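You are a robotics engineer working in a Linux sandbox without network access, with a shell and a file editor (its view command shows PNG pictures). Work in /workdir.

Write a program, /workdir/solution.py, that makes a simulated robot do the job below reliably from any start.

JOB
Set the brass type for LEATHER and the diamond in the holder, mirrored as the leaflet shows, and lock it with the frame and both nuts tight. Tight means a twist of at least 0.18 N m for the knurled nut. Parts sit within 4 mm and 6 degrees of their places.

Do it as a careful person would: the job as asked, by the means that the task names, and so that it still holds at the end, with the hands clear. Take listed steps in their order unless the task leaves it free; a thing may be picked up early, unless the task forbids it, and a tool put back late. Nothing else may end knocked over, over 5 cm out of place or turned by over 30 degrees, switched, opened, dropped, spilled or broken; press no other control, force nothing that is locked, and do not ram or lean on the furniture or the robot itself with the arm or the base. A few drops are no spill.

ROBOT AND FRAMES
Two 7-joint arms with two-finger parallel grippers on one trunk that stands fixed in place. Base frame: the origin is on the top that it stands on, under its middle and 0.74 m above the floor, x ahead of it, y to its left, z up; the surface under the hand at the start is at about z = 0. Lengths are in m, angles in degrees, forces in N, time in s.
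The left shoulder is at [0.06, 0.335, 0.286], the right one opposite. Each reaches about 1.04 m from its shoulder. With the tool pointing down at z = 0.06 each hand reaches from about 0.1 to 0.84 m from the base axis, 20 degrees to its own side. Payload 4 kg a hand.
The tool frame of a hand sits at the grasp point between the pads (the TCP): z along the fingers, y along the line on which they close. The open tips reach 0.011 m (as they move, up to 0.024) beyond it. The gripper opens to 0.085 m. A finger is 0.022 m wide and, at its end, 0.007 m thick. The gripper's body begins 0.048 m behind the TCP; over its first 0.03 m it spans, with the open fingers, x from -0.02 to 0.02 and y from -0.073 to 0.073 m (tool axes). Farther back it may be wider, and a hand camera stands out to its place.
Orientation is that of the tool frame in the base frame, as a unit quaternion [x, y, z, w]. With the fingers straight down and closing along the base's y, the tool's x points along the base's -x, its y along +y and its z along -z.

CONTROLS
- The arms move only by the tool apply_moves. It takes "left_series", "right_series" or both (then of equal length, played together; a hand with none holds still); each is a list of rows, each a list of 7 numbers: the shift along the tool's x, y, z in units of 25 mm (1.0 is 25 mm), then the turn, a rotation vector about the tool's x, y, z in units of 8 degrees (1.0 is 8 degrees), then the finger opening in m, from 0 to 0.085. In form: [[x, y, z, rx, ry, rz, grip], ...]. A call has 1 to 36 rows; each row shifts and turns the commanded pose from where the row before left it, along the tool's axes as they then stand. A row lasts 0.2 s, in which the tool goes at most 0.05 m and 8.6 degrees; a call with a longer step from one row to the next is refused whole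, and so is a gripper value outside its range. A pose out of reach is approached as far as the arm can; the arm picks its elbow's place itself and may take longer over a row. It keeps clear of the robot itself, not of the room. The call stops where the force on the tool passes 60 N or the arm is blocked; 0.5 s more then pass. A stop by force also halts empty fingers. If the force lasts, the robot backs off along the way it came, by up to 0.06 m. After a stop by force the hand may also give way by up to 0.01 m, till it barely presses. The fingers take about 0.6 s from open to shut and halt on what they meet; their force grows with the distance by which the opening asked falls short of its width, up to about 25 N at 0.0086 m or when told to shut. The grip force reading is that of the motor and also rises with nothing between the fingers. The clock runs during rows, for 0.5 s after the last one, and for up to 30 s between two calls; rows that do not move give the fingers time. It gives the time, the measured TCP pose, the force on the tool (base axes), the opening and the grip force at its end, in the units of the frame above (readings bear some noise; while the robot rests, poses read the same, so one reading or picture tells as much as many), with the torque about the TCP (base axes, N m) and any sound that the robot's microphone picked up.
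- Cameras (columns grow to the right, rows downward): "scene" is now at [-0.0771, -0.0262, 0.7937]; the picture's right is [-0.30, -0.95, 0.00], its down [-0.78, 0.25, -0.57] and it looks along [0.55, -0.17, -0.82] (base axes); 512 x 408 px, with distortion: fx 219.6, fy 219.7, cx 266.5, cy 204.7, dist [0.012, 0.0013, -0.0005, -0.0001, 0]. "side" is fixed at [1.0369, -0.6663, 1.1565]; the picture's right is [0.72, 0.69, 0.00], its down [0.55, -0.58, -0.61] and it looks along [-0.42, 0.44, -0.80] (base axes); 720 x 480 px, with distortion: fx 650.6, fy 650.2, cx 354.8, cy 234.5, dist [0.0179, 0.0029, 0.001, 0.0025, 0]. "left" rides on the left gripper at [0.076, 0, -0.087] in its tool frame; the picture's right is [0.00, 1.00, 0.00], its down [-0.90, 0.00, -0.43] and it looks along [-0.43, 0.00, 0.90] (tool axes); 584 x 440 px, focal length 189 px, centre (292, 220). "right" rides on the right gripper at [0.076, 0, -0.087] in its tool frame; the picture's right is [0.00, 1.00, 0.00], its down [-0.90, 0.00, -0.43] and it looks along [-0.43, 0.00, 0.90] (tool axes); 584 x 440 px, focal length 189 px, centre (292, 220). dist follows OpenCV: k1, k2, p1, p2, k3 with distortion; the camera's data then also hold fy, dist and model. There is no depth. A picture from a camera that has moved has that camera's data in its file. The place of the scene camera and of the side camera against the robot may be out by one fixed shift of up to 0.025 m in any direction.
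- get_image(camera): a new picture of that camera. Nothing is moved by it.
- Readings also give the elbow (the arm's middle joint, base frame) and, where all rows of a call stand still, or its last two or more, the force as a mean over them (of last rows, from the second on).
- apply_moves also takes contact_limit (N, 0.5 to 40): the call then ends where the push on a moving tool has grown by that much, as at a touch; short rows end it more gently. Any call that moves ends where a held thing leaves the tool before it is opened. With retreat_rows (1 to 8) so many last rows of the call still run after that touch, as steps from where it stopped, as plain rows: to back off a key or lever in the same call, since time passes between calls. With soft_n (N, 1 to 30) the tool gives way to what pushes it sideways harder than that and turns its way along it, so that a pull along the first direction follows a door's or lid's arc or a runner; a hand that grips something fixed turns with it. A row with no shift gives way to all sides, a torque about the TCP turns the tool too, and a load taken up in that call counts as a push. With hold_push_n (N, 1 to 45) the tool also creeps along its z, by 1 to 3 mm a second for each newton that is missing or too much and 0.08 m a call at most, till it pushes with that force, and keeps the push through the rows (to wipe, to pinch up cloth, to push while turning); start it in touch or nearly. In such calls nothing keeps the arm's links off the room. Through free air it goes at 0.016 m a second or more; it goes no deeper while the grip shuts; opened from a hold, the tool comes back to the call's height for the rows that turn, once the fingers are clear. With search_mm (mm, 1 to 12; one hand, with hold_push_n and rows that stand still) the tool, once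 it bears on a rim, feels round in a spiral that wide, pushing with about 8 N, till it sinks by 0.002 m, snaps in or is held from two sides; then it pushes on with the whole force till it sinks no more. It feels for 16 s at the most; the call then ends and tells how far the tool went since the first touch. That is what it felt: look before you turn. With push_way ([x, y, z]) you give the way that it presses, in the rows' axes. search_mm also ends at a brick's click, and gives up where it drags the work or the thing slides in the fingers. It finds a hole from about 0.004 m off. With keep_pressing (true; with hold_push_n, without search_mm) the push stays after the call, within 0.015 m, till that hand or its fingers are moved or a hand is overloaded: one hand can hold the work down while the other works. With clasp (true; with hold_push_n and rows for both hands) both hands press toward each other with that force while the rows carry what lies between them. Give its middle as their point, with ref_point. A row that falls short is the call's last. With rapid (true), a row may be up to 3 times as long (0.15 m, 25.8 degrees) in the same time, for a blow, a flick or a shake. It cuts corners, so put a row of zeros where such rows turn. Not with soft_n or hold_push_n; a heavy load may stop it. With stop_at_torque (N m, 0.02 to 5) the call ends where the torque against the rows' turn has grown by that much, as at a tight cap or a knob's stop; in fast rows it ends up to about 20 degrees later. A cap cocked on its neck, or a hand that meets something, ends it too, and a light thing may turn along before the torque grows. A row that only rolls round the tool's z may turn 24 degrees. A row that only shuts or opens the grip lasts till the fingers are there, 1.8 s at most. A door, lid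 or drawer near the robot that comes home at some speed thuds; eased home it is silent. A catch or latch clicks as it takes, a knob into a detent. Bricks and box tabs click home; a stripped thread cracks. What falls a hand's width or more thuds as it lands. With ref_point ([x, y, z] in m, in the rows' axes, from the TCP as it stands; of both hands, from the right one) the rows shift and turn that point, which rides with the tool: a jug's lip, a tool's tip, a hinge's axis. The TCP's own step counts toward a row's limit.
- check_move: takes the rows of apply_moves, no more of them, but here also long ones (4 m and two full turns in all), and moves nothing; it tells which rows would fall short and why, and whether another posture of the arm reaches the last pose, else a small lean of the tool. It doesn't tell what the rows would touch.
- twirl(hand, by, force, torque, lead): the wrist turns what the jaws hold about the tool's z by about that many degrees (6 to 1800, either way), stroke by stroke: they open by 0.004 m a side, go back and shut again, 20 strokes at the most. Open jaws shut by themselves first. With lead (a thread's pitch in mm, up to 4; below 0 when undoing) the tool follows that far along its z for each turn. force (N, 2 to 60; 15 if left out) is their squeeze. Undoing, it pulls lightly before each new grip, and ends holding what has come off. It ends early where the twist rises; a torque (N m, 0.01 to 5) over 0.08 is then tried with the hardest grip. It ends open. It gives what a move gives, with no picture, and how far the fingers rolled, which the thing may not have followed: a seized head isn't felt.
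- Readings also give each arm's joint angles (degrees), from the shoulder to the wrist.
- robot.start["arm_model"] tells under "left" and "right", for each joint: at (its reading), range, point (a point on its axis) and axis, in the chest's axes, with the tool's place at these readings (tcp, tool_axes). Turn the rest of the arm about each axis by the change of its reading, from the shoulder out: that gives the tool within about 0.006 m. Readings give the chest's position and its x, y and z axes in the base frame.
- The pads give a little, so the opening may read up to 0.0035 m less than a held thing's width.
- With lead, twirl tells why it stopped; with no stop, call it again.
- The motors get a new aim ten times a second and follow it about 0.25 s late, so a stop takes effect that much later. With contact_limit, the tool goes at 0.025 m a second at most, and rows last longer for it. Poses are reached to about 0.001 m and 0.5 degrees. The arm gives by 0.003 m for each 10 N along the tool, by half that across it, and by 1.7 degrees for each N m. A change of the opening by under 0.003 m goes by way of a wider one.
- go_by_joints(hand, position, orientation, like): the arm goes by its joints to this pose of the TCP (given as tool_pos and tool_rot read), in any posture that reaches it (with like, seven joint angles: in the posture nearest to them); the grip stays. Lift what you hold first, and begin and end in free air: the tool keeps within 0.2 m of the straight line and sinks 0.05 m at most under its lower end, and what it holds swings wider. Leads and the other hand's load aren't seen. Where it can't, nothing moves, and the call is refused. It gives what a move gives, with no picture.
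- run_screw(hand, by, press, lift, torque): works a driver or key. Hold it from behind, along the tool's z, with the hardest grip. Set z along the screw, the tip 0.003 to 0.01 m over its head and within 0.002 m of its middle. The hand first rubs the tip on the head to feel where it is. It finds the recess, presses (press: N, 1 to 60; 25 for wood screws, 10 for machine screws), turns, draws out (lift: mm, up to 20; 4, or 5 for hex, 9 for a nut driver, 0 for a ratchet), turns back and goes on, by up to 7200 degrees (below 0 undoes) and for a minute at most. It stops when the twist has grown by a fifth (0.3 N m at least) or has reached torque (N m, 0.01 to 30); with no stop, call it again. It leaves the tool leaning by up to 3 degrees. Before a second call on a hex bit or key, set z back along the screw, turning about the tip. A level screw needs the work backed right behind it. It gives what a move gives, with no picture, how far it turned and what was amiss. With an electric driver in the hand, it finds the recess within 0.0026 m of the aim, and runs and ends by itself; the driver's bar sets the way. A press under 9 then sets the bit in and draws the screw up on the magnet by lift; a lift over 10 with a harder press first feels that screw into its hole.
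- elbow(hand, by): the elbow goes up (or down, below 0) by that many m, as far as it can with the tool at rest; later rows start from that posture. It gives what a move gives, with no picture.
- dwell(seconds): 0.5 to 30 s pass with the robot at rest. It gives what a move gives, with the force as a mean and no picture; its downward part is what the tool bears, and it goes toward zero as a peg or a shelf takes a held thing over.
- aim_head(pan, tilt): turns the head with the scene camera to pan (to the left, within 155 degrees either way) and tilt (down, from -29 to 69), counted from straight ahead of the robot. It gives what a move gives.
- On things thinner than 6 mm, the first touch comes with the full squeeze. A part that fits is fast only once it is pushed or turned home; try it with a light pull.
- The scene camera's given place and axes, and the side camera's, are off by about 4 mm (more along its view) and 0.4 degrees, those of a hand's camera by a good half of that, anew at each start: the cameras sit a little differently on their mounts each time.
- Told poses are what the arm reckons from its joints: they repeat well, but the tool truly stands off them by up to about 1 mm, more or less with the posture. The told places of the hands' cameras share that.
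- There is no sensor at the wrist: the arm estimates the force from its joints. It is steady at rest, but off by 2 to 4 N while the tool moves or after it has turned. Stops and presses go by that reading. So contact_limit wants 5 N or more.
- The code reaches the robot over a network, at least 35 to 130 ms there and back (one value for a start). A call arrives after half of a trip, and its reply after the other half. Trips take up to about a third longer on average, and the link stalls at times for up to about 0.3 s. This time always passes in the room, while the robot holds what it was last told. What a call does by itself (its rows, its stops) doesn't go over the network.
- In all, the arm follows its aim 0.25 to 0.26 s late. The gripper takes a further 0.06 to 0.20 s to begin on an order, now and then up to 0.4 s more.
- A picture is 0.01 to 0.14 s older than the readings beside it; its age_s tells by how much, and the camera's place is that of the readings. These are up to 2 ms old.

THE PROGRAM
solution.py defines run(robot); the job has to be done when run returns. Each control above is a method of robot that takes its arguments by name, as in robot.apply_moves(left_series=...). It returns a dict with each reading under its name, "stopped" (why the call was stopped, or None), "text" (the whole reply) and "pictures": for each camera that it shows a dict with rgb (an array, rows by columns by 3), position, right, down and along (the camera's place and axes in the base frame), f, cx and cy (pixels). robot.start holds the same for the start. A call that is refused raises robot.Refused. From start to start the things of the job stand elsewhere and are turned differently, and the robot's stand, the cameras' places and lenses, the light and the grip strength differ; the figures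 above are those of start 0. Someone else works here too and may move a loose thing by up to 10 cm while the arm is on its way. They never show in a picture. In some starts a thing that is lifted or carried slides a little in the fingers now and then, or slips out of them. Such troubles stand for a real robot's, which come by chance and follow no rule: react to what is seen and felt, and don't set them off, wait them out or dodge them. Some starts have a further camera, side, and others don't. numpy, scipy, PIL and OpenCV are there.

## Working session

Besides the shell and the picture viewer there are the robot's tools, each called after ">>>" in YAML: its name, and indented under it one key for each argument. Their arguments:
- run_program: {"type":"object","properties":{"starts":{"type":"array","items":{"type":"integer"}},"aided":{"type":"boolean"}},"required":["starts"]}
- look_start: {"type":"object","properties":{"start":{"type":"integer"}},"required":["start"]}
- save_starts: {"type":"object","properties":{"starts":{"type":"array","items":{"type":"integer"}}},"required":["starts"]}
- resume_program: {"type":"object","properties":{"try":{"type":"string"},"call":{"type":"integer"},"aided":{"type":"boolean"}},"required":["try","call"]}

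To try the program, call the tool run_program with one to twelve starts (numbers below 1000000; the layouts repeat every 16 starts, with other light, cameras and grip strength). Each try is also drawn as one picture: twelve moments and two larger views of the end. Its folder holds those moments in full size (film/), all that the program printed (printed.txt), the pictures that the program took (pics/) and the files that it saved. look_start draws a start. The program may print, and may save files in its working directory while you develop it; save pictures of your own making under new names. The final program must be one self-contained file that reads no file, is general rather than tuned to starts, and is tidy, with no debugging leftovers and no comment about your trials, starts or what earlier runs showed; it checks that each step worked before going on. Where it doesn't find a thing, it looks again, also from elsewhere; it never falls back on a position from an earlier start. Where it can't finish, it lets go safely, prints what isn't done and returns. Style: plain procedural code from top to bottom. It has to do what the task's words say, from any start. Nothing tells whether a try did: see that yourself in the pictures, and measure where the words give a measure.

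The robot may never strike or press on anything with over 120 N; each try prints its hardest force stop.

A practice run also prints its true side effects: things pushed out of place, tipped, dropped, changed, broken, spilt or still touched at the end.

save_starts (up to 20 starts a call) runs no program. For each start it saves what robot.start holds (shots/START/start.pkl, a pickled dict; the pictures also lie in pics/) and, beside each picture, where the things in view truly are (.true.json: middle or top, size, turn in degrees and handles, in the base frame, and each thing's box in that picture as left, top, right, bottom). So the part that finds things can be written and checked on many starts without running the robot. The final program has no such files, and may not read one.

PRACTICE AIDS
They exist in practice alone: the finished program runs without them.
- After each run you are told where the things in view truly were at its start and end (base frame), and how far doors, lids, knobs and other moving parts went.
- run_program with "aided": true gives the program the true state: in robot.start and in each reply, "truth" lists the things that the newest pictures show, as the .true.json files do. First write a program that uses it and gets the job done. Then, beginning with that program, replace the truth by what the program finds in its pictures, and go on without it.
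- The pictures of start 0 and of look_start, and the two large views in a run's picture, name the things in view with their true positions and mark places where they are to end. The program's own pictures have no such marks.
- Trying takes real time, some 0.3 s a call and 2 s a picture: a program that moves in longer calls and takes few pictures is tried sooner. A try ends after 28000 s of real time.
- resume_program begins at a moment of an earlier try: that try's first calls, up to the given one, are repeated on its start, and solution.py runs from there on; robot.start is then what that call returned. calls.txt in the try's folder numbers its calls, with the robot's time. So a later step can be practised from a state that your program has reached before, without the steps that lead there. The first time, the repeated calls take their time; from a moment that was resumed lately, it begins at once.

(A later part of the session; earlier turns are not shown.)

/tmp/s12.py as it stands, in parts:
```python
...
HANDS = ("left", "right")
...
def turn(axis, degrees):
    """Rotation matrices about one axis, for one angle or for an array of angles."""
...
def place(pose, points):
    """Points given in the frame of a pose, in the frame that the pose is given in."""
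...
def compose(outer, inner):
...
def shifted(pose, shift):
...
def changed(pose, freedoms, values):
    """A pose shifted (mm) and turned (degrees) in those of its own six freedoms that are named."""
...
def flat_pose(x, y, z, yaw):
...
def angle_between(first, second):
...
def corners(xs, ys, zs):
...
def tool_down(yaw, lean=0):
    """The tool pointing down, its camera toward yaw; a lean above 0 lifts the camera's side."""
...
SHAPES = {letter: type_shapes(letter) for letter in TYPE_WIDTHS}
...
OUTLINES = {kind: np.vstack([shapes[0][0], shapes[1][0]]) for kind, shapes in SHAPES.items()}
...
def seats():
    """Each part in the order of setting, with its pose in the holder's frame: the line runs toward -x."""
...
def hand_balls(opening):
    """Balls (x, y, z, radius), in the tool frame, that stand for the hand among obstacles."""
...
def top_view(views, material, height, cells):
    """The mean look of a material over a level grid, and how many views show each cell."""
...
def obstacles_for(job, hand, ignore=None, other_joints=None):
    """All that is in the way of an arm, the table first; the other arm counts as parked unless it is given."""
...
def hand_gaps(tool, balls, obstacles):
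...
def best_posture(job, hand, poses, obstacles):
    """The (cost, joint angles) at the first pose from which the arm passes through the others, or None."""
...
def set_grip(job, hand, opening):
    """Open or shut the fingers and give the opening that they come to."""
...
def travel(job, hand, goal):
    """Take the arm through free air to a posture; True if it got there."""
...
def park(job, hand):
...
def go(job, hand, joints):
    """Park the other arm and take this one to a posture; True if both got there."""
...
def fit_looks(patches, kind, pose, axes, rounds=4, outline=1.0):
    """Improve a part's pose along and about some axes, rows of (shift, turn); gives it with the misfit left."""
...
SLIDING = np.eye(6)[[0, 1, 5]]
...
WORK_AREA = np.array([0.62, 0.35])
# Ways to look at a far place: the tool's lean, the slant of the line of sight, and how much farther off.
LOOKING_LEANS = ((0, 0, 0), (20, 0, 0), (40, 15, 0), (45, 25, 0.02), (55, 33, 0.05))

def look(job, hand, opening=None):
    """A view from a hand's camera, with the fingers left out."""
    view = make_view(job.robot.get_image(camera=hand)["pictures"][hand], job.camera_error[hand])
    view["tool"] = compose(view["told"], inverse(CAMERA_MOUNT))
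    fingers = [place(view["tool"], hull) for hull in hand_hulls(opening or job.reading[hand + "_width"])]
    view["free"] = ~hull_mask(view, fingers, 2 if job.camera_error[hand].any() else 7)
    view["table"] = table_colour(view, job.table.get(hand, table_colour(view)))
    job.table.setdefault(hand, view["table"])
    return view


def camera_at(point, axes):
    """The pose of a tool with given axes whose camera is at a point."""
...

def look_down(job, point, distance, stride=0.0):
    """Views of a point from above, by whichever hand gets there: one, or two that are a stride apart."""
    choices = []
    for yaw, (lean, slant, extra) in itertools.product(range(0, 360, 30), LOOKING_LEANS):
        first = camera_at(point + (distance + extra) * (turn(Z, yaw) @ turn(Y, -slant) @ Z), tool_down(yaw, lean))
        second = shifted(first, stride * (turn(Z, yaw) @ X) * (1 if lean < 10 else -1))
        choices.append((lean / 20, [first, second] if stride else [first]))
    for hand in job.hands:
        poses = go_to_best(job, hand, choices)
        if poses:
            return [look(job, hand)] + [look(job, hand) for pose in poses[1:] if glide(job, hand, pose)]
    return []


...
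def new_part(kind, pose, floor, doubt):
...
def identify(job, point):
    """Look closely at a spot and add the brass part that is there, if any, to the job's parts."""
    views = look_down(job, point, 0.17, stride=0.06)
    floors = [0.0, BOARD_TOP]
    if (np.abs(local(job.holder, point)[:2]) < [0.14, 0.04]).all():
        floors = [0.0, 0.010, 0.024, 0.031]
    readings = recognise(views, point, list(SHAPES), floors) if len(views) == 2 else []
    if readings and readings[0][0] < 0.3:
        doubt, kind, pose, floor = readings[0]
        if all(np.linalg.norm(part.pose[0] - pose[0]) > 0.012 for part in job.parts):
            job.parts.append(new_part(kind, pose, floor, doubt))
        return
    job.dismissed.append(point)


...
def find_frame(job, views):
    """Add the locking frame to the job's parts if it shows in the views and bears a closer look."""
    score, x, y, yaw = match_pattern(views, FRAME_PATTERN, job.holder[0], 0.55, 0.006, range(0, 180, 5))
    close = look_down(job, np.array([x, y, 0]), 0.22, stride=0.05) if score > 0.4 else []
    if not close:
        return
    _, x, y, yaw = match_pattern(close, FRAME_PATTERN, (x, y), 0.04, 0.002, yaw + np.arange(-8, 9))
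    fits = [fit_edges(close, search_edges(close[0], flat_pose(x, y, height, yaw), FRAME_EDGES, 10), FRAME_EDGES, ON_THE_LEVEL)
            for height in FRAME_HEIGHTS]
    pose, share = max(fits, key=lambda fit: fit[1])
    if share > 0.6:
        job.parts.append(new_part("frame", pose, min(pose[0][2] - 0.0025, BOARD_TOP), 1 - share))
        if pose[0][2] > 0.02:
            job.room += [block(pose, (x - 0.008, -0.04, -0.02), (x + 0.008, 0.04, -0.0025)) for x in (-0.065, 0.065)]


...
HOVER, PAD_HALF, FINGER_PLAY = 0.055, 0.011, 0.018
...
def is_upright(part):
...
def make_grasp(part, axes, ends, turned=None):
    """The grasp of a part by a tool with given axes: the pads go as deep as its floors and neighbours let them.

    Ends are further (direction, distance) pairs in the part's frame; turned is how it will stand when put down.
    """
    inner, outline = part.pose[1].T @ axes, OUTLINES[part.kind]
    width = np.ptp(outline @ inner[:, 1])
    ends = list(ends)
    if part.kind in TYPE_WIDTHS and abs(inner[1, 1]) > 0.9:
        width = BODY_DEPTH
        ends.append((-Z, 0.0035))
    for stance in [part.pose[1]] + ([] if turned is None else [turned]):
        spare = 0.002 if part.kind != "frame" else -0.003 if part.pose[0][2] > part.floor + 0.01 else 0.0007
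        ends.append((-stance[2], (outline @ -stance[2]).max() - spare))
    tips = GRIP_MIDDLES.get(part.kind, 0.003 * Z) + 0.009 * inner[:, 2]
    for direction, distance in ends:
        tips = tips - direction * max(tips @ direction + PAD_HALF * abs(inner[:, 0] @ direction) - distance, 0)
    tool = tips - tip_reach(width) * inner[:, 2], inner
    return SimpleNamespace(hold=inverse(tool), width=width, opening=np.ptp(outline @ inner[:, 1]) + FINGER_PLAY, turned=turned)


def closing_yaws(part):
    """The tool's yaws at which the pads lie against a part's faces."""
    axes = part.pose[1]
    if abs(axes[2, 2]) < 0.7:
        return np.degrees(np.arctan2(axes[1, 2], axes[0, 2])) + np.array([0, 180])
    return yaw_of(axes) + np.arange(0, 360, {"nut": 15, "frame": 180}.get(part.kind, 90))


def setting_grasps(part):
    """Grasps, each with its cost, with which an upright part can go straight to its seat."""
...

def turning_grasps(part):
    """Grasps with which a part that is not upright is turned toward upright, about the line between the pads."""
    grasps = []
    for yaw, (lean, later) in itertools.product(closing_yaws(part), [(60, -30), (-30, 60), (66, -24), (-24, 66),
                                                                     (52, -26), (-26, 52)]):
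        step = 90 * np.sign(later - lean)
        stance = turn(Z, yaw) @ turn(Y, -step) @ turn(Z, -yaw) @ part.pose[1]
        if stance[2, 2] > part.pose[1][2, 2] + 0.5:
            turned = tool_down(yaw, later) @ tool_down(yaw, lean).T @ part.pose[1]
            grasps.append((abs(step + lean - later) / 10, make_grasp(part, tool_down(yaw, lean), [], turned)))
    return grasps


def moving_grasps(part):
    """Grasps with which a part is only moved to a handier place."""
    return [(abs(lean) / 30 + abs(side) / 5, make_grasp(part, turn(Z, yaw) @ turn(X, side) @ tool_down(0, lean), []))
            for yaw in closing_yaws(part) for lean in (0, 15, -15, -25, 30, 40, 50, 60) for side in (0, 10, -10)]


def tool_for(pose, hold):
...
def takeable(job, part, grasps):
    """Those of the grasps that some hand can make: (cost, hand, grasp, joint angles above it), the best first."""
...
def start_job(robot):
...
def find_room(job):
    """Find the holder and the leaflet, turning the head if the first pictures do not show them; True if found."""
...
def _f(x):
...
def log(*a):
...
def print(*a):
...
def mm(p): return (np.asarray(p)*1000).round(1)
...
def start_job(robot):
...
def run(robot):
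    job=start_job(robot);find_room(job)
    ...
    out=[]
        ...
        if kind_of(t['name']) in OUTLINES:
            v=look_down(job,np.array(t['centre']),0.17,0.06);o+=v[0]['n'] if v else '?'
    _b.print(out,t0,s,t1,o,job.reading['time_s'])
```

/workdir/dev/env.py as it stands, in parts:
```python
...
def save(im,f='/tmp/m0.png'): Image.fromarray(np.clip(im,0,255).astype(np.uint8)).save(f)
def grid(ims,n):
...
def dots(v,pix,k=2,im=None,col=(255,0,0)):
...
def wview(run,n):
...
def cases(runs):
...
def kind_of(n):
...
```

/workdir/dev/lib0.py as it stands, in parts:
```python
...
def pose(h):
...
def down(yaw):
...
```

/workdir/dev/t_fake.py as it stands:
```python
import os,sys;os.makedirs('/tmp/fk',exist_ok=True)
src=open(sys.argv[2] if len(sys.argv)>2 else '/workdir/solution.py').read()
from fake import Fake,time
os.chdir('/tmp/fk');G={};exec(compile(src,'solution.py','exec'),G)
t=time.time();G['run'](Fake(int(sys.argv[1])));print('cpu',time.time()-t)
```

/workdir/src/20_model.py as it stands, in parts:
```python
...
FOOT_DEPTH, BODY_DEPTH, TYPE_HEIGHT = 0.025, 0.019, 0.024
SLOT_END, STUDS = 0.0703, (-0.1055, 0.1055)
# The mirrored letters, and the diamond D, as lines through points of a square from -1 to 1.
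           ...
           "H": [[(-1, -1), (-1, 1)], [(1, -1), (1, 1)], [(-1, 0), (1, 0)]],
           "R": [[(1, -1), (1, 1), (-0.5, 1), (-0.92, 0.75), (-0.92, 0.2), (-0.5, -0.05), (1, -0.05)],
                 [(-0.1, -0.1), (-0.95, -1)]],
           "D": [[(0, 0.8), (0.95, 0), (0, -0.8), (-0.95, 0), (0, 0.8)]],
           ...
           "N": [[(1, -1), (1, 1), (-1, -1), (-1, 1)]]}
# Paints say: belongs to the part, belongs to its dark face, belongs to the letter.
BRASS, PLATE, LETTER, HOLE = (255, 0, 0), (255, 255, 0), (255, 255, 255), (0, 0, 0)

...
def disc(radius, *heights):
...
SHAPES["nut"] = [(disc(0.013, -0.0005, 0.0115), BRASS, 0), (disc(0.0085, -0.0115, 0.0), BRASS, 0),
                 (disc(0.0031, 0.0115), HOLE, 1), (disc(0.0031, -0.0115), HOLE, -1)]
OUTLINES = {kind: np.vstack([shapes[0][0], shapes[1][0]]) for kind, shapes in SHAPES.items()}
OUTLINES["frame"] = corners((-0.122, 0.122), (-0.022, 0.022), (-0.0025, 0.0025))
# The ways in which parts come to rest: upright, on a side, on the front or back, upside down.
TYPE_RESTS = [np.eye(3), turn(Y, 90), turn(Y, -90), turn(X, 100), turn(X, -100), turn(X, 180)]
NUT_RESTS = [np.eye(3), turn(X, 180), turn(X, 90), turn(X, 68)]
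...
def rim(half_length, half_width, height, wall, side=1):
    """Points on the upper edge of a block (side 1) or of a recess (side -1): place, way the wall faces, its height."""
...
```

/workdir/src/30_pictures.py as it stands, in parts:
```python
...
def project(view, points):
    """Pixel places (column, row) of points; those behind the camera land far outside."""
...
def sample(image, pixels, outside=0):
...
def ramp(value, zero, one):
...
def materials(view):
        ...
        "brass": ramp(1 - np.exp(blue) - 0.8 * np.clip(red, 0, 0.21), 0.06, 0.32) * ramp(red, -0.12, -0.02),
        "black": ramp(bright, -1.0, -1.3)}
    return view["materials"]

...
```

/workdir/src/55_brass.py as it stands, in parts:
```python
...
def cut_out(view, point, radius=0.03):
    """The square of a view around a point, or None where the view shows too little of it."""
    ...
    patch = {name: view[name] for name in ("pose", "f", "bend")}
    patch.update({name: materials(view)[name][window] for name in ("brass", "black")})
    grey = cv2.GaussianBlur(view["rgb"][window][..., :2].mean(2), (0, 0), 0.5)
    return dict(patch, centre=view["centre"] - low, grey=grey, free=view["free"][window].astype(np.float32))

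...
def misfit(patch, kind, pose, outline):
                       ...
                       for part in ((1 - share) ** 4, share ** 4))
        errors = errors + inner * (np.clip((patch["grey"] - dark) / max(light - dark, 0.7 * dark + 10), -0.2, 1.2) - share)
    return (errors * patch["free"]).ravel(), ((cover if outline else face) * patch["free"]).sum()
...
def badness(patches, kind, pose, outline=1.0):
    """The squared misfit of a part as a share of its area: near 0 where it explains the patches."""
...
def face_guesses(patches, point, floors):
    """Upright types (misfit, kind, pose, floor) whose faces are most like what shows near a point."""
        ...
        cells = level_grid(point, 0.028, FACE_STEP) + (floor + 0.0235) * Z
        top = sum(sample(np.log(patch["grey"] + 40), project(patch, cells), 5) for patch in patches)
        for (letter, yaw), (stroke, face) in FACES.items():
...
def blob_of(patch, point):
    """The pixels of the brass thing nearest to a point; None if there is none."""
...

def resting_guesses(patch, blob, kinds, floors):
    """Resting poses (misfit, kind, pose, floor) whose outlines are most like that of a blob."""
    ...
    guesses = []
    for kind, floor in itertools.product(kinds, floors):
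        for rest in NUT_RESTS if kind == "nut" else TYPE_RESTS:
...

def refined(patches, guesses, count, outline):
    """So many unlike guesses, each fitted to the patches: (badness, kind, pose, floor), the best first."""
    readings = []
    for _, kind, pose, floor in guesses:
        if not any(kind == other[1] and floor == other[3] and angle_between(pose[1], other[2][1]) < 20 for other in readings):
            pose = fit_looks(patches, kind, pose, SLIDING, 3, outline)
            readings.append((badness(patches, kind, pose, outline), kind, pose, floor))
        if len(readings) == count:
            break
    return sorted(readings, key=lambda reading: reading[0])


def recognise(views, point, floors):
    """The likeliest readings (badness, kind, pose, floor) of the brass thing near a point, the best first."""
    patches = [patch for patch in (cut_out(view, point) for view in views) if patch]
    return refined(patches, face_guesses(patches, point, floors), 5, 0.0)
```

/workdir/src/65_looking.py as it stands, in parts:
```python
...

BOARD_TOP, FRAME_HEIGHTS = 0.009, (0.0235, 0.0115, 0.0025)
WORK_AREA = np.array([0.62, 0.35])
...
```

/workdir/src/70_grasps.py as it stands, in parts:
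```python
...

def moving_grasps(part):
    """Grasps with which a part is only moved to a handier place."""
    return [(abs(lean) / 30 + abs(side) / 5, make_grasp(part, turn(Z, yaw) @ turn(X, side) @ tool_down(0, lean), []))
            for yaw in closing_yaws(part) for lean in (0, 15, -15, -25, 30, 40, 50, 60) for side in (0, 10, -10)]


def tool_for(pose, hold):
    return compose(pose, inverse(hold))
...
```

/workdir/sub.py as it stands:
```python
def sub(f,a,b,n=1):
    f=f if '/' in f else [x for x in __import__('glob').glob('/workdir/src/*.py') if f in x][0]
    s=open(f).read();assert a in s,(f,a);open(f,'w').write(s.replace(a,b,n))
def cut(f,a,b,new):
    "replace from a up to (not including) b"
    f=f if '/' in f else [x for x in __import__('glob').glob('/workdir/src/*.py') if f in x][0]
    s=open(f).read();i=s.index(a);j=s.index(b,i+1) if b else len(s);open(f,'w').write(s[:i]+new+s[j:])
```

View /tmp/m0.png

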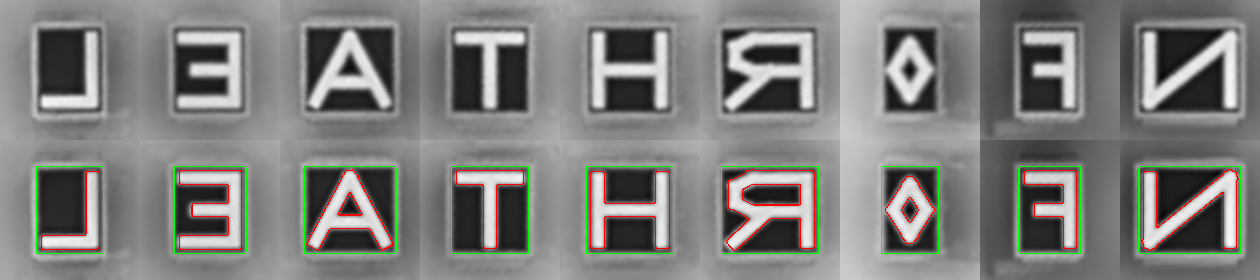

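```bash
cd /workdir; python3 - <<'E'
from sub import *
sub('20_','''(disc(0.0031, 0.0115), HOLE, 1), (disc(0.0031, -0.0115), HOLE, -1)]''','''*[(disc(radius, side * 0.0115), paint, side) for side in (1, -1)
                   for radius, paint in ((0.0065, LETTER), (0.0031, PLATE))]]''')
sub('20_','''BRASS, PLATE, LETTER, HOLE = (255, 0, 0), (255, 255, 0), (255, 255, 255), (0, 0, 0)''','''BRASS, PLATE, LETTER = (255, 0, 0), (255, 255, 0), (255, 255, 255)''')
sub('20_','''# Paints say: belongs to the part, belongs to its dark face, belongs to the letter.''','''# Paints say: belongs to the part, belongs to its face, is bright there. A nut's face is the hole with its rim.''')
sub('20_','''[[(1, -1), (1, 1), (-0.5, 1), (-0.92, 0.75), (-0.92, 0.2), (-0.5, -0.05), (1, -0.05)],
                 [(-0.1, -0.1), (-0.95, -1)]]''','''[[(1, -1), (1, 1), (-0.3, 1), (-0.9, 0.62), (-0.88, 0.25), (-0.3, 0), (1, 0)],
                 [(0, 0), (-0.97, -1)]]''')
sub('20_','TYPE_RESTS = [np.eye(3), ','TYPE_RESTS = [')
sub('20_','# The ways in which parts come to rest: upright, on a side, on the front or back, upside down.','# The ways in which a type lies, and those in which a nut comes to rest.')
sub('55_','''("brass", "black")})''','''("brass", "wood")})''')
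sub('55_','''grey=grey, free''','''grey=grey * np.exp(-view["table"][2]),
                free''')
sub('55_','''        errors = errors + inner * (np.clip((patch["grey"] - dark) / max(light - dark, 0.7 * dark + 10), -0.2, 1.2) - share)''','''        dark = min(dark, 0.45)
        errors = errors + inner * (np.clip((patch["grey"] - dark) / max(light - dark, 0.25), -0.2, 1.2) - share)''')
sub('55_','''np.log(patch["grey"] + 40), project(patch, cells), 5)''','''np.log(patch["grey"] + 0.25), project(patch, cells))''')
sub('30_',''',
        "black": ramp(bright, -1.0, -1.3)}''','}')
sub('55_','def resting_guesses(patch, blob, kinds, floors)','def resting_guesses(patch, blob, floors)')
sub('55_','itertools.product(kinds, floors)','itertools.product("DEHN", floors)')
cut('55_','def recognise',None,'''def floor_doubt(patches, pose, floor):
    """How badly the wood, or the lack of it, around a part goes with its standing on a board."""
    ring = pose[0] * [1, 1, 0] + disc(0.024, floor)
    wood = np.mean([sample(patch["wood"], project(patch, ring[None]), 0.5) for patch in patches])
    return 0.1 * ramp(abs(wood - (floor == BOARD_TOP)), 0.4, 0.8)


def recognise(views, point, floors):
    """The likeliest readings (badness, kind, pose, floor) of the brass thing near a point, the best first."""
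    patches = [patch for patch in (cut_out(view, point) for view in views) if patch]
    blobs = [(patch, blob) for patch in patches if (blob := blob_of(patch, point)) is not None]
    if len(patches) < 2 or not blobs:
        return []
    faces = refined(patches, face_guesses(patches, point, floors), 4, 0.0)
    patch, blob = max(blobs, key=lambda pair: len(pair[1]))
    guesses = sorted(resting_guesses(patch, blob, floors)[:200], key=lambda guess: badness([patch], *guess[1:3]))
    return faces, refined(patches, guesses, 8, 1.0), patches
''')
sub('55_','''    for kind, floor in itertools.product("DEHN", floors):''','''    for kind, floor in itertools.product(("nut", "D", "L", "T", "A", "N"), floors):''')
sub('20_','SLOT_END, STUDS = 0.0703, (-0.1055, 0.1055)','SLOT_END, STUDS, BOARD_TOP = 0.0703, (-0.1055, 0.1055), 0.009')
sub('65_','BOARD_TOP, FRAME_HEIGHTS = 0.009, (0.0235, 0.0115, 0.0025)','FRAME_HEIGHTS = (0.0235, 0.0115, 0.0025)')
E
./py <<'E'
C=cases(['016']);R=[];t0=time.time()
for run,V,p,t in C:
    r=recognise(V,p,[0,.009]);k=kind_of(t['name']) if t else '-'
    if not r: print(run,k,'none');continue
    F,O,P=r;up=t is not None and k!='nut' and t['tilt']<5
    each=lambda x:'/'.join(f'{badness([q],x[1],x[2])*100:.0f}' for q in P)
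    if up: R.append(f'{k}{F[0][1]} {F[0][0]*100:.0f},{F[1][0]*100:.0f} j{each(F[0])} o{each(O[0])} f{floor_doubt(P,F[0][2],F[0][3])*100:.0f}')
    else: print(run[-2:],k,t and (t['tilt'],t['centre'][2]),f'face {F[0][0]*100:.0f} j{each(F[0])}',' | '.join(f'{x[1]} {each(x)} f{floor_doubt(P,x[2],x[3])*100:.0f} {x[3]} {x[2][1][2].round(1)}' for x in O[:2]))
print((time.time()-t0)/len(C));print('; '.join(R))
E
```

```text
016_start17 - none
17 nut (0, 0.021) face 7 j147/167 nut 2/2 f0 0.009 [0. 0. 1.] | nut 17/10 f10 0 [0. 0. 1.]
17 nut (0, 0.012) face 13 j116/99 nut 4/5 f0 0 [0. 0. 1.] | T 7/8 f0 0 [ 0.   1.  -0.2]
20 L (90, 0.008) face 15 j89/78 D 2/5 f0 0 [-1.  0.  0.] | D 2/5 f0 0 [1. 0. 0.]
20 nut (0, 0.012) face 22 j120/121 nut 4/6 f0 0 [0. 0. 1.] | nut 4/14 f10 0.009 [ 0.  0. -1.]
20 nut (0, 0.021) face 11 j148/132 nut 2/3 f1 0.009 [0. 0. 1.] | nut 16/6 f1 0.009 [0. 1. 0.]
016_start21 - none
016_start21 - none
016_start21 - none
21 nut (0, 0.012) face 22 j142/126 nut 16/7 f0 0 [0. 0. 1.] | nut 16/12 f10 0.009 [ 0.  0. -1.]
21 L (90, 0.008) face 12 j50/66 L 24/23 f0 0 [ 0.   1.  -0.2] | L 24/23 f0 0 [ 0.  -1.  -0.2]
21 - None face 23 j56/52 nut 53/80 f0 0 [0.  0.9 0.4] | nut 54/79 f6 0.009 [ 0.  0. -1.]
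21 nut (0, 0.012) face 14 j30/24 nut 5/5 f0 0 [0. 0. 1.] | nut 4/6 f0 0 [0. 1. 0.]
22 nut (0, 0.012) face 25 j147/152 nut 4/6 f0 0 [0. 0. 1.] | nut 4/13 f10 0.009 [ 0.  0. -1.]
22 nut (0, 0.012) face 23 j126/108 nut 4/6 f0 0 [0. 0. 1.] | nut 4/12 f10 0.009 [ 0.  0. -1.]
23 nut (0, 0.012) face 7 j93/81 nut 5/10 f0 0 [0. 0. 1.] | nut 4/16 f10 0.009 [ 0.  0. -1.]
23 A (90, 0.01) face 12 j89/76 L 3/6 f0 0 [-1.  0.  0.] | L 3/6 f0 0 [1. 0. 0.]
016_start23 - none
23 nut (0, 0.012) face 26 j107/81 nut 4/7 f0 0 [0. 0. 1.] | A 11/9 f0 0 [ 0.   1.  -0.2]
25 nut (180, 0.012) face 14 j116/84 nut 5/10 f0 0 [ 0.  0. -1.] | nut 13/22 f10 0.009 [ 0.  0. -1.]
25 L (90, 0.008) face 13 j80/88 D 12/7 f0 0 [-1.  0.  0.] | D 12/7 f0 0 [1. 0. 0.]
25 - None face 13 j52/60 D 43/77 f0 0 [-1.  0.  0.] | D 43/77 f0 0 [1. 0. 0.]
25 nut (180, 0.012) face 15 j99/89 nut 6/6 f0 0 [ 0.  0. -1.] | A 16/10 f0 0 [ 0.   1.  -0.2]
016_start26 - none
016_start26 - none
016_start26 - none
26 nut (0, 0.012) face 12 j99/115 nut 3/5 f0 0 [0. 0. 1.] | nut 13/7 f0 0 [0. 1. 0.]
26 nut (0, 0.012) face 19 j105/72 nut 2/7 f0 0 [0. 0. 1.] | nut 2/12 f10 0.009 [ 0.  0. -1.]
016_start26 - none
016_start27 - none
27 nut (0, 0.012) face 24 j109/79 nut 2/5 f0 0 [0. 0. 1.] | nut 18/7 f0 0 [0. 1. 0.]
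016_start27 - none
016_start27 - none
27 D (90, 0.006) face 11 j23/73 D 80/5 f0 0 [1. 0. 0.] | D 80/5 f0 0 [-1.  0.  0.]
27 A (90, 0.01) face 18 j69/101 D 23/4 f0 0 [-1.  0.  0.] | D 23/4 f0 0 [1. 0. 0.]
016_start27 - none
27 nut (0, 0.021) face 10 j74/71 nut 3/4 f0 0.009 [0. 0. 1.] | nut 3/8 f8 0 [0. 0. 1.]
1.1044532457987468
AA 3,25 j4/7 o36/35 f0; DD 4,4 j6/16 o34/50 f0; LL 2,6 j5/7 o43/28 f0; HH 3,3 j6/8 o56/39 f0; NN 3,3 j4/4 o48/37 f0; FF 3,7 j3/4 o35/35 f0; EE 3,12 j21/11 o45/39 f0; TT 2,5 j4/12 o49/51 f0; RR 4,7 j5/14 o40/41 f0; EE 3,22 j6/11 o47/41 f0; AA 2,8 j7/12 o63/48 f0; EE 2,13 j15/29 o48/56 f0; HH 2,2 j7/13 o49/43 f0; DD 3,3 j8/16 o66/49 f0; TT 2,5 j4/5 o52/28 f0; FF 2,14 j5/4 o42/33 f0; NN 2,2 j3/3 o43/38 f0; EE 2,10 j7/10 o37/37 f0; RR 3,6 j7/10 o37/31 f0; EE 4,14 j10/10 o59/36 f0; TT 3,6 j4/10 o51/46 f0; HH 5,5 j7/13 o47/43 f0; NN 4,4 j5/5 o54/41 f0; FF 4,19 j5/5 o42/38 f0; AA 4,13 j5/8 o42/35 f0; DD 8,8 j9/7 o34/22 f0; RR 5,9 j8/9 o41/42 f0; EE 3,18 j5/8 o39/39 f0; RR 5,8 j8/8 o44/28 f0; HH 3,3 j6/7 o48/36 f0; LL 3,5 j7/8 o44/25 f0; AA 4,9 j3/7 o38/23 f0; FF 3,7 j4/8 o41/24 f0; NN 2,2 j3/3 o47/42 f0; DD 4,29 j6/12 o20/25 f0; EE 3,17 j5/10 o39/35 f0; EE 3,11 j4/8 o32/37 f0; TT 2,3 j6/10 o79/47 f0; TT 3,5 j4/7 o41/49 f0; HH 3,3 j7/12 o45/44 f0; LL 3,5 j5/12 o33/37 f0; NN 2,2 j3/3 o36/39 f0; FF 2,17 j4/6 o44/38 f0; EE 2,13 j4/5 o30/38 f0; RR 3,18 j5/14 o38/43 f0; EE 3,25 j6/14 o41/39 f0; DD 3,3 j6/13 o34/53 f0; RR 3,7 j4/12 o27/41 f0; EE 3,18 j5/7 o30/40 f0; NN 2,2 j3/3 o36/31 f0; FF 3,14 j4/4 o40/29 f0; HH 2,2 j6/5 o34/26 f4; AA 2,21 j6/13 o51/44 f0; TT 2,4 j4/14 o40/58 f0; EE 3,12 j4/8 o31/35 f0; DD 3,3 j12/9 o34/44 f0; LL 3,6 j6/13 o44/39 f0; HH 3,3 j4/11 o44/42 f0; TT 3,5 j4/10 o48/44 f0; EE 4,12 j5/6 o44/31 f0; FF 4,12 j4/8 o45/36 f0; NN 3,3 j4/5 o47/42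 f0; AA 4,14 j4/10 o33/29 f0; EE 4,14 j5/10 o41/31 f0; RR 5,8 j5/8 o37/39 f0; DD 6,6 j7/11 o31/32 f0; LL 4,5 j7/6 o52/35 f0; EE 6,14 j8/8 o51/34 f0; EE 5,24 j7/10 o57/41 f0; TT 4,5 j14/7 o69/38 f0; NN 4,4 j13/5 o70/31 f0; FF 5,11 j9/6 o59/40 f0; RR 6,10 j12/10 o56/42 f0; HH 6,6 j7/6 o36/14 f0
```

```bash
cd /workdir; python3 - <<'E'
from sub import *
cut('55_','def refined',None,'''def refined(patches, guesses, count, outline):
    """So many unlike guesses, each fitted to the patches: (doubt, kind, pose, floor)."""
    readings = []
    for _, kind, pose, floor in guesses:
        if not any(kind == other[1] and floor == other[3] and angle_between(pose[1], other[2][1]) < 20 for other in readings):
            pose = fit_looks(patches, kind, pose, SLIDING, 3, outline)
            ring = pose[0] * [1, 1, 0] + disc(0.024, floor)
            wood = np.mean([sample(patch["wood"], project(patch, ring[None]), 0.5) for patch in patches])
            wrong_floor = ramp(abs(wood - (floor == BOARD_TOP)), 0.4, 0.8)
            readings.append((badness(patches, kind, pose) + 0.1 * wrong_floor, kind, pose, floor))
        if len(readings) == count:
            break
    return readings


def recognise(views, point, floors):
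    """The likeliest readings (doubt, kind, pose, floor) of the brass thing near a point, the best first.

    A view in which the brass glares, and so shows much less of its colour than in the others, is left out.
    """
    patches = [patch for patch in (cut_out(view, point) for view in views) if patch]
    patches.sort(key=lambda patch: -patch["brass"].mean())
    if len(patches) > 2 and patches[2]["brass"].mean() < 0.5 * patches[0]["brass"].mean():
        patches.pop()
    blobs = [(patch, blob) for patch in patches[:2] if (blob := blob_of(patch, point)) is not None]
    if len(patches) < 2 or not blobs:
        return []
    readings = refined(patches, face_guesses(patches, point, floors), 5, 0.0)
    if min(reading[0] for reading in readings) > 0.13:
        guesses = [guess for patch, blob in blobs for guess in resting_guesses(patch, blob, floors)[:100]]
        readings += refined(patches, sorted(guesses, key=lambda guess: badness(patches[:2], *guess[1:3])), 8, 1.0)
    return sorted(readings, key=lambda reading: reading[0])
''')
cut('65_','# Ways to look','\n\ndef look(','''# Ways to look at a place: the tool's lean, the slant of the line of sight, and how much farther off.
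LOOKING_LEANS = ((0, 0, 0), (20, 10, 0), (35, 22, 0), (45, 32, 0.02), (55, 42, 0.06))
''')
cut('65_','def look_down','    for hand in job.hands:','''def look_down(job, point, distance, spread=0.0):
    """Views of a point from above, by whichever hand gets there: one, or three from places so far around."""
    choices = []
    for yaw, (lean, slant, extra) in itertools.product(range(0, 360, 30), LOOKING_LEANS):
        middle = camera_at(point + (distance + extra) * (turn(Z, yaw) @ turn(Y, -slant) @ Z), tool_down(yaw, lean))
        around = turn(Z, yaw + (180 if lean else 0) + np.array([-110, 0, 110])) @ (spread * X)
        for size in (1.0, 0.6) if spread else (0.0,):
            poses = [shifted(middle, size * shift) for shift in around]
            choices.append((lean / 20 - 6 * size, poses if spread else poses[:1]))
''')
sub('65_','look_down(job, point, 0.17, stride=0.06)','look_down(job, point, 0.155, spread=0.08)')
sub('65_','recognise(views, point, list(SHAPES), floors) if len(views) == 2 else []','recognise(views, point, floors)')
sub('65_','0.22, stride=0.05)','0.22, spread=0.04)')
cut('70_','def turning_grasps','def moving_grasps','''def turning_grasps(part):
    """Grasps with which a part that is not upright is turned toward upright, about the line between the pads."""
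    grasps = []
    for yaw, share, low in itertools.product(closing_yaws(part), (1.0, 0.9), (-40, -33, -26)):
        face = turn(Z, -yaw) @ part.pose[1][:, 2]
        tilt = np.degrees(np.arctan2(face[0], face[2]))
        for step in share * np.array([-90, 90] if abs(tilt) > 150 else [np.clip(tilt, -92, 92)]):
            lean, later = (low, low + step) if step > 0 else (low - step, low)
            turned = tool_down(yaw, later) @ tool_down(yaw, lean).T @ part.pose[1]
            grasps.append((20 * (1 - share), make_grasp(part, tool_down(yaw, lean), [], turned)))
    return grasps


''')
sub('70_','np.arange(0, 360, {"nut": 15,','np.arange(0, 360, {"nut": 20,')
sub('70_','-0.003 if part.pose[0][2] > part.floor','-0.002 if part.pose[0][2] > part.floor')
E
cat >> src/70_grasps.py <<'E'


def approach(job, hand, grasp, goals, obstacles):
    """The best (pose, joint angles above it) of some (cost, pose) to which a held part can be brought, or None."""
    found = []
    for cost, pose in goals:
        tool = tool_for(pose, grasp.hold)
        posture = best_posture(job, hand, [shifted(tool, HOVER * Z), tool], obstacles)
        found += [(cost + posture[0] + abs(posture[1][6]) / 100, pose, posture[1])] if posture else []
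    return min(found, key=lambda each: each[0])[1:] if found else None


def seat_goals(job, hand, kind, seat):
    """The poses in which a part may go into its seat; some parts are the same either way round."""
    yaws = {"nut": range(0, 360, 30), "frame": (0, 180), "H": (0, 180), "D": (0, 180)}.get(kind, (0,))
    return [(0, compose(job.holder_for[hand], changed(seat, [5], yaw))) for yaw in yaws]


def resting_goals(job, part, grasp, obstacles):
    """Poses on the bare table near the holder in which a held part can be put down for a new grasp."""
    stance = part.pose[1] if grasp.turned is None else grasp.turned
    outline, goals = OUTLINES[part.kind], []
    body = np.c_[np.linspace(outline.min(0), outline.max(0), 7) * X, np.full(7, 0.045)]
    balls = hand_balls(grasp.opening)
    for x, y in itertools.product((0, -0.06, 0.06, -0.12, 0.12, -0.2), (-0.11, -0.16, -0.21, 0.1)):
        middle = place(job.holder, (x, y, -(outline @ stance[2]).min()))
        for yaw in range(0, 360, 30):
            pose = middle, turn(Z, yaw) @ stance
            if hand_gaps(pose, body, obstacles[1:]) > 0 and hand_gaps(tool_for(pose, grasp.hold), balls, obstacles[1:]) > 0.01:
                ground = (place(pose, body[:, :3])[:, None] + disc(0.03, 0)) * [1, 1, 0]
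                if top_view(job.overview, "wood", 0.0, ground)[0].mean() < 0.05:
                    goals.append((2 * np.hypot(x, y), pose))
        if len(goals) > 50:
            break
    return goals


def plan(job, part, seat):
    """How to take a part and where to bring it: to its seat if it can go straight there, else to a handier place."""
    for to_seat in (True, False):
        grasps = setting_grasps(part) if to_seat else moving_grasps(part) if is_upright(part) else turning_grasps(part)
        choices = takeable(job, part, grasps)
        skip = part.misses % max(len(choices), 1)
        for _, hand, grasp, joints in (choices[skip:] + choices[:skip])[:12]:
            obstacles = obstacles_for(job, hand, part)
            goals = seat_goals(job, hand, part.kind, seat) if to_seat else resting_goals(job, part, grasp, obstacles)
            end = approach(job, hand, grasp, goals, obstacles)
            if end:
                return SimpleNamespace(hand=hand, grasp=grasp, start=joints, goal=end[0], end=end[1], to_seat=to_seat)
    return None
E
cat > dev/e13.py <<'E'
def run(robot):
    job=start_job(robot);find_room(job);job.holder_for={h:job.holder for h in HANDS}
    globals()['top_view']=lambda *a:(np.zeros(1),0)
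    T=[t for t in robot.start['truth'] if kind_of(t['name']) in OUTLINES];o=[]
    for t in T:
        k=kind_of(t['name']);R=turn(Z,t['yaw'])@(np.eye(3) if t['tilt']<5 else turn(X,180) if t['tilt']>170 else turn(Y,90))
        z=t['centre'][2];fl=.009 if z>.015 else 0;p=(np.r_[t['centre'][:2],fl-(OUTLINES[k]@R[2]).min() if k!='frame' else .0235],R)
        job.parts.append(new_part(k,p,fl,0))
    for h in HANDS: park(job,h)
    for kind,seat in seats():
        for part in [p for p in job.parts if p.kind==kind and not p.set][:1]:
            s=kind+':'
            for i in range(4):
                w=plan(job,part,seat)
                if w is None: s+='NONE'+_f(mm(part.pose[0]).round());break
                tool=tool_for(part.pose,w.grasp.hold);lean=np.degrees(np.arcsin(tool[1][2,0]));s+=w.hand[0]+(f'{lean:.0f}' if abs(lean)>1 else '')
                set_grip(job,w.hand,w.grasp.opening)
                if not go(job,w.hand,w.start): s+='NOGO'
                if not travel(job,w.hand,w.end): s+='NOTRAVEL'
                part.pose=w.goal;part.floor=0
                if w.to_seat: part.set=True;break
                s+='>'
            o.append(s)
    _b.print(*o)
E
cat src/*.py dev/hook.py dev/e13.py > /tmp/s13.py; cd dev;  seq 0 15 | OMP_NUM_THREADS=1 xargs -P2 -I{} sh -c 'echo {} $(python3 t_fake.py {} /tmp/s13.py 2>&1 | tail -4 | cut -c1-200)'; cd ..; cat src/*.py dev/hook.py dev/e12.py | sed 's/0.17,0.06/0.155,0.08/' > /tmp/s12.py; cd dev; seq 0 15 | OMP_NUM_THREADS=1 xargs -P2 -I{} sh -c 'echo {} $(python3 t_fake.py {} /tmp/s12.py 2>&1 | tail -4| cut -c1-70)'
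```

```text
0 L:r E:l A:r T:r H:r E:r R:r D:r frame:l50 nut:l nut:r40>r cpu 3.1611924171447754
2 L:l E:r A:r T:l H:r E:r R:NONE[90 32 21] D:r frame:l50 nut:r nut:r cpu 1.308582067489624
1 L:r E:l A:r T:r H:r E:r R:r D:r frame:r35 nut:r30>r nut:r50>r cpu 5.020611524581909
3 L:l E:r A:l T:r H:r E:r R:r D:l frame:l35 nut:l nut:r cpu 1.1816725730895996
4 L:r-40>r E:l A:r T:r>r H:r E:r R:l D:r frame:r35 nut:r nut:r15>r cpu 4.229971170425415
5 L:r-26>r E:r A:r-15>r T:r H:r E:r50>r R:l D:l-15>r frame:r-15 nut:r nut:r40>r cpu 4.51627254486084
6 L:r E:l A:r T:l H:r E:r R:r D:l frame:r nut:r nut:r cpu 1.5487570762634277
7 L:l E:r A:NONE[146 123 10] T:r H:r E:r R:r-25>r D:r frame:r35 nut:l nut:r cpu 1.5320818424224854
8 L:l15>r E:r A:r50>r T:r H:l E:r R:r D:l frame:r nut:r nut:r cpu 2.2950706481933594
10 L:l E:l A:l T:l H:l E:l R:l D:l30>l frame:l nut:l nut:r cpu 1.8137967586517334
9 L:r-26>r E:r A:r T:r H:l E:r R:r D:r frame:r50 nut:r-26>r-26>r nut:r50>r-26>r cpu 4.1839518547058105
11 L:r E:r A:NONE[101 110 10] T:r H:r60>r E:r R:r D:r57>r frame:r42 nut:l nut:r40>r cpu 3.914895534515381
12 L:r E:r A:r T:r H:r E:r R:r D:r60>r frame:r25 nut:r nut:r50>r cpu 3.552980422973633
13 L:r E:r A:r T:r H:r E:r R:l D:l frame:r35 nut:r nut:r cpu 1.1748714447021484
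14 L:r E:l A:r T:r H:r E:r R:r D:r frame:r35 nut:r nut:r cpu 1.1596546173095703
15 L:r E:r-25>r A:r T:r H:l E:r-15>r R:r D:r frame:r nut:r15>r nut:r cpu 3.4838199615478516
1 [4, 4] 57.9 rrrrrrrr 83.0 rrrrrrrrrr? 152.3 cpu 2.6587393283843994
0 [4, 4] 57.8 rrrrrrrr 82.8 rlrrrrrrrrrr 186.6 cpu 2.7172112464904785
2 [4, 4] 58.9 rrrrrrrr 83.9 ?rrlrrrrrrrrr 187.4 cpu 2.732982635498047
3 [4, 4] 57.6 rrrrrrrr 82.7 rrlrrrrlrrrrr 211.3 cpu 2.665463924407959
4 [4, 4] 57.8 rrrrrrrr 82.9 rlrrrrlrrrrrr 208.3 cpu 2.837888240814209
5 [4, 4] 57.6 rrrrrrrr 82.7 rrrrrlllrr?rr 188.6 cpu 2.96162486076355
6 [3, 4] 55.1 rrrrrrrr 88.9 rrrlrrrlrrr 199.3 cpu 2.7838475704193115
7 [4, 4] 57.6 rrrrrrrr 82.8 rrrrrr?rrrrrr 169.3 cpu 2.626427173614502
8 [3, 4] 54.4 rrrrrrrr 88.3 lr?rlrrlrrr 215.0 cpu 2.5718657970428467
9 [4, 4] 57.6 rrrrrrrr 82.7 rrrrrrrrrr?rr 172.7 cpu 2.658918857574463
11 [4, 4] 57.1 rrrrrrrr 82.3 rrrr?rrrrlrr 184.3 cpu 2.4799392223358154
10 [4, 4] 71.0 llllllll 108.8 llllllllllrll 213.7 cpu 2.944704055786133
12 [4, 4] 58.1 rrrrrrrr 83.2 rrrrrrr?rrrr 172.9 cpu 2.5650136470794678
13 [4, 4] 58.2 rrrrrrrr 83.3 rrrrrrlrrrrrr 199.3 cpu 2.9082319736480713
14 [4, 4] 58.5 rrrrrrrr 83.5 rlrrrrrrrrrrr 186.5 cpu 2.9788243770599365
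15 [3, 4] 54.4 rrrrrrrr 88.4 r?rrl?rrrrr 173.4 cpu 2.5430500507354736
```

```bash
cd /workdir; python3 - <<'E'
from sub import *
cut('65_','# Ways to look','\n\ndef look(','''# Ways to look at a place: the tool's lean and the slant of the line of sight.
LOOKING_LEANS = ((0, 0), (20, 10), (35, 22), (45, 30), (55, 38))
''')
cut('65_','def look_down','        around =','''def look_down(job, point, height, spread=0.0):
    """Views of a point from above, by whichever hand gets there: one, or three from places so far around."""
    choices = []
    for yaw, (lean, slant) in itertools.product(range(0, 360, 30), LOOKING_LEANS):
        sight = turn(Z, yaw) @ turn(Y, -slant) @ Z
        middle = camera_at(point + (height + 0.02 * bool(lean)) * sight / sight[2], tool_down(yaw, lean))
''')
cut('70_','def plan(','        choices = takeable','''def plan(job, part, seat):
    """How to take a part and where to bring it: to its seat, or else upright, or else just to a handier place."""
    for grasps_for in (setting_grasps, turning_grasps, moving_grasps):
        grasps, to_seat = grasps_for(part), grasps_for is setting_grasps
''')
sub('70_','''    grasps = []
    for yaw, share, low''','''    if is_upright(part) or part.kind == "frame":
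        return []
    grasps = []
    for yaw, share, low''')
cut('70_','def moving_grasps','def tool_for','''def moving_grasps(part):
    """Grasps with which a part is only moved to a handier place."""
    return [(abs(lean) / 30 + abs(side) / 5, make_grasp(part, turn(Z, yaw) @ turn(X, side) @ tool_down(0, lean), []))
            for yaw in closing_yaws(part) for lean in (0, 15, -15, -25, -35, 30, 40, 50, 60) for side in (0, 10, -10)]


''')
E
cat > ft.sh <<'E'
#!/bin/bash
# fake test: ft.sh devfile starts...
cd /workdir; cat src/*.py dev/hook.py dev/$1.py > /tmp/s_$1.py; f=/tmp/s_$1.py; shift; cd dev; echo "$@" | tr ' ' '\n' | OMP_NUM_THREADS=1 xargs -P2 -I{} sh -c 'echo {} $(python3 t_fake.py {} '$f' 2>&1 | tail -4 | cut -c1-200)'
E
chmod +x ft.sh; sed -i 's/0.17,0.06/0.155,0.08/' dev/e12.py; ./ft.sh e12 1 2 5 7 8 9 11 12 15; ./ft.sh e13 2 7 11; python3 show_truth.py 2 | grep -E "letter (r|f|n)"
```

```text
2 [4, 4] 58.9 rrrrrrrr 83.8 rrrrrrrrrrrrr 186.7 cpu 4.339335680007935
1 [4, 4] 57.9 rrrrrrrr 82.9 rrrrrrrrrrr 159.8 cpu 5.2979347705841064
5 [4, 4] 57.6 rrrrrrrr 82.6 rrrrrrrrrrrrr 180.0 cpu 5.0641913414001465
7 [4, 4] 57.6 rrrrrrrr 82.6 rrrrrrrrrrrrr 179.5 cpu 4.926507949829102
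8 [3, 4] 54.4 rrrrrrrr 88.3 rrrrrrrrrrr 183.2 cpu 3.8887779712677
9 [4, 4] 57.6 rrrrrrrr 82.6 rrrrrrrrrrrrr 177.8 cpu 4.774930953979492
11 [4, 4] 57.1 rrrrrrrr 82.2 rrrrrrrrrrrr 174.9 cpu 4.725874423980713
12 [4, 4] 58.1 rrrrrrrr 83.0 rrrrrrrrrrrr 174.4 cpu 4.530395746231079
15 [3, 4] 54.4 rrrrrrrr 88.4 rrrrrrrrrrr 190.5 cpu 4.151733875274658
2 L:l E:r A:r T:l H:r E:r R:NONE[90 32 21] D:r frame:l50 nut:r nut:r cpu 1.2877914905548096
7 L:l E:r A:r>r-33>r T:r H:r E:r R:r-25>r D:r frame:r35 nut:l nut:r cpu 2.2124104499816895
11 L:r E:r A:r>r-26>r T:r H:r60>r E:r R:r D:r57>r frame:r42 nut:l nut:r40>r cpu 4.982745885848999
{'name': 'letter f type', 'centre': [0.115, -0.021, 0.021], 'size': [0.014, 0.025, 0.024], 'yaw': 7.0, 'tilt': 0, 'foot_top_z': [0.009, 0.033]}
{'name': 'letter n type', 'centre': [0.169, -0.082, 0.021], 'size': [0.022, 0.025, 0.024], 'yaw': 0.0, 'tilt': 0, 'foot_top_z': [0.009, 0.033]}
{'name': 'letter r type', 'centre': [0.09, 0.032, 0.021], 'size': [0.021, 0.025, 0.024], 'yaw': -105.0, 'tilt': 0, 'foot_top_z': [0.009, 0.033]}
```

```bash
cd /workdir; cat > dev/e14.py <<'E'
def run(robot):
    job=start_job(robot);find_room(job)
    part=new_part('R',flat_pose(.09,.032,.021,-105),.009,0);job.parts=[part,new_part('F',flat_pose(.115,-.021,.021,7),.009,0)]
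    for yaw in closing_yaws(part):
        o=[]
        for lean in (0,-15,-25,-35,15,30,40,50):
            g=make_grasp(part,tool_down(yaw,lean),[]);T=tool_for(part.pose,g.hold);ob=obstacles_for(job,'right',part)
            gs=[hand_gaps(shifted(T,r*Z),hand_balls(g.opening),ob[1:]) for r in (0,.03,.055)]
            o.append(f'{lean}:'+'/'.join(f'{x*1000:.0f}' for x in gs)+''.join(h[0] for h in HANDS if best_posture(job,h,[shifted(T,.055*Z),T],obstacles_for(job,h,part))))
        _b.print(round(yaw),*o)
E
cat src/*.py dev/hook.py dev/e14.py > /tmp/s.py; cd dev; python3 t_fake.py 2 /tmp/s.py; cd ..; ./py <<'E'
V=[wview('016_start17',n) for n in (73,75,77,79)]+[wview('016_start21',int(l.split('(')[1].split()[0])) for l in open('../runs/016_start21/log.txt') if 'recognise' in l and ('(D ' in l[:60] or '(A ' in l[:60])]
ims=[]
for v in V:
    pts=np.array([p for c in [corners((-0.125,0.07),(-0.04,0.04),(0.068,0.102))] for i,a in enumerate(c) for b in c[i+1:] if (a!=b).sum()==1 for p in np.linspace(a,b,60)])
    ims.append(dots(v,project(v,np.vstack([pts,turn(Z,np.arange(0,360,2))@(0.05,0,0.05)])),1)[:400,60:520])
save(grid(ims,3))
E
```

```text
-105 0:-18/-20/-11lr -15:-23/-21/-11lr -25:-26/-23/-11l -35:-32/-27/-13l 15:-10/-10/-11r 30:-0/-4/-11r 40:6/-2/-11 50:12/-4/-11
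-15 0:-14/-10/1lr -15:0/-0/1lr -25:7/6/0lr -35:6/8/0lr 15:-28/-20/-4 30:-35/-29/-7 40:-36/-28/-11 50:-33/-29/-17
75 0:-18/-20/-11lr -15:-10/-10/-11r -25:-4/-5/-11r -35:3/-2/-11 15:-23/-21/-11lr 30:-28/-25/-12l 40:-35/-29/-14l 50:-38/-29/-15
165 0:-14/-10/1lr -15:-28/-20/-4 -25:-32/-26/-6 -35:-38/-30/-9 15:0/-0/1lr 30:8/8/0lr 40:4/7/0lr 50:-2/8/1lr
cpu 0.5447585582733154
```

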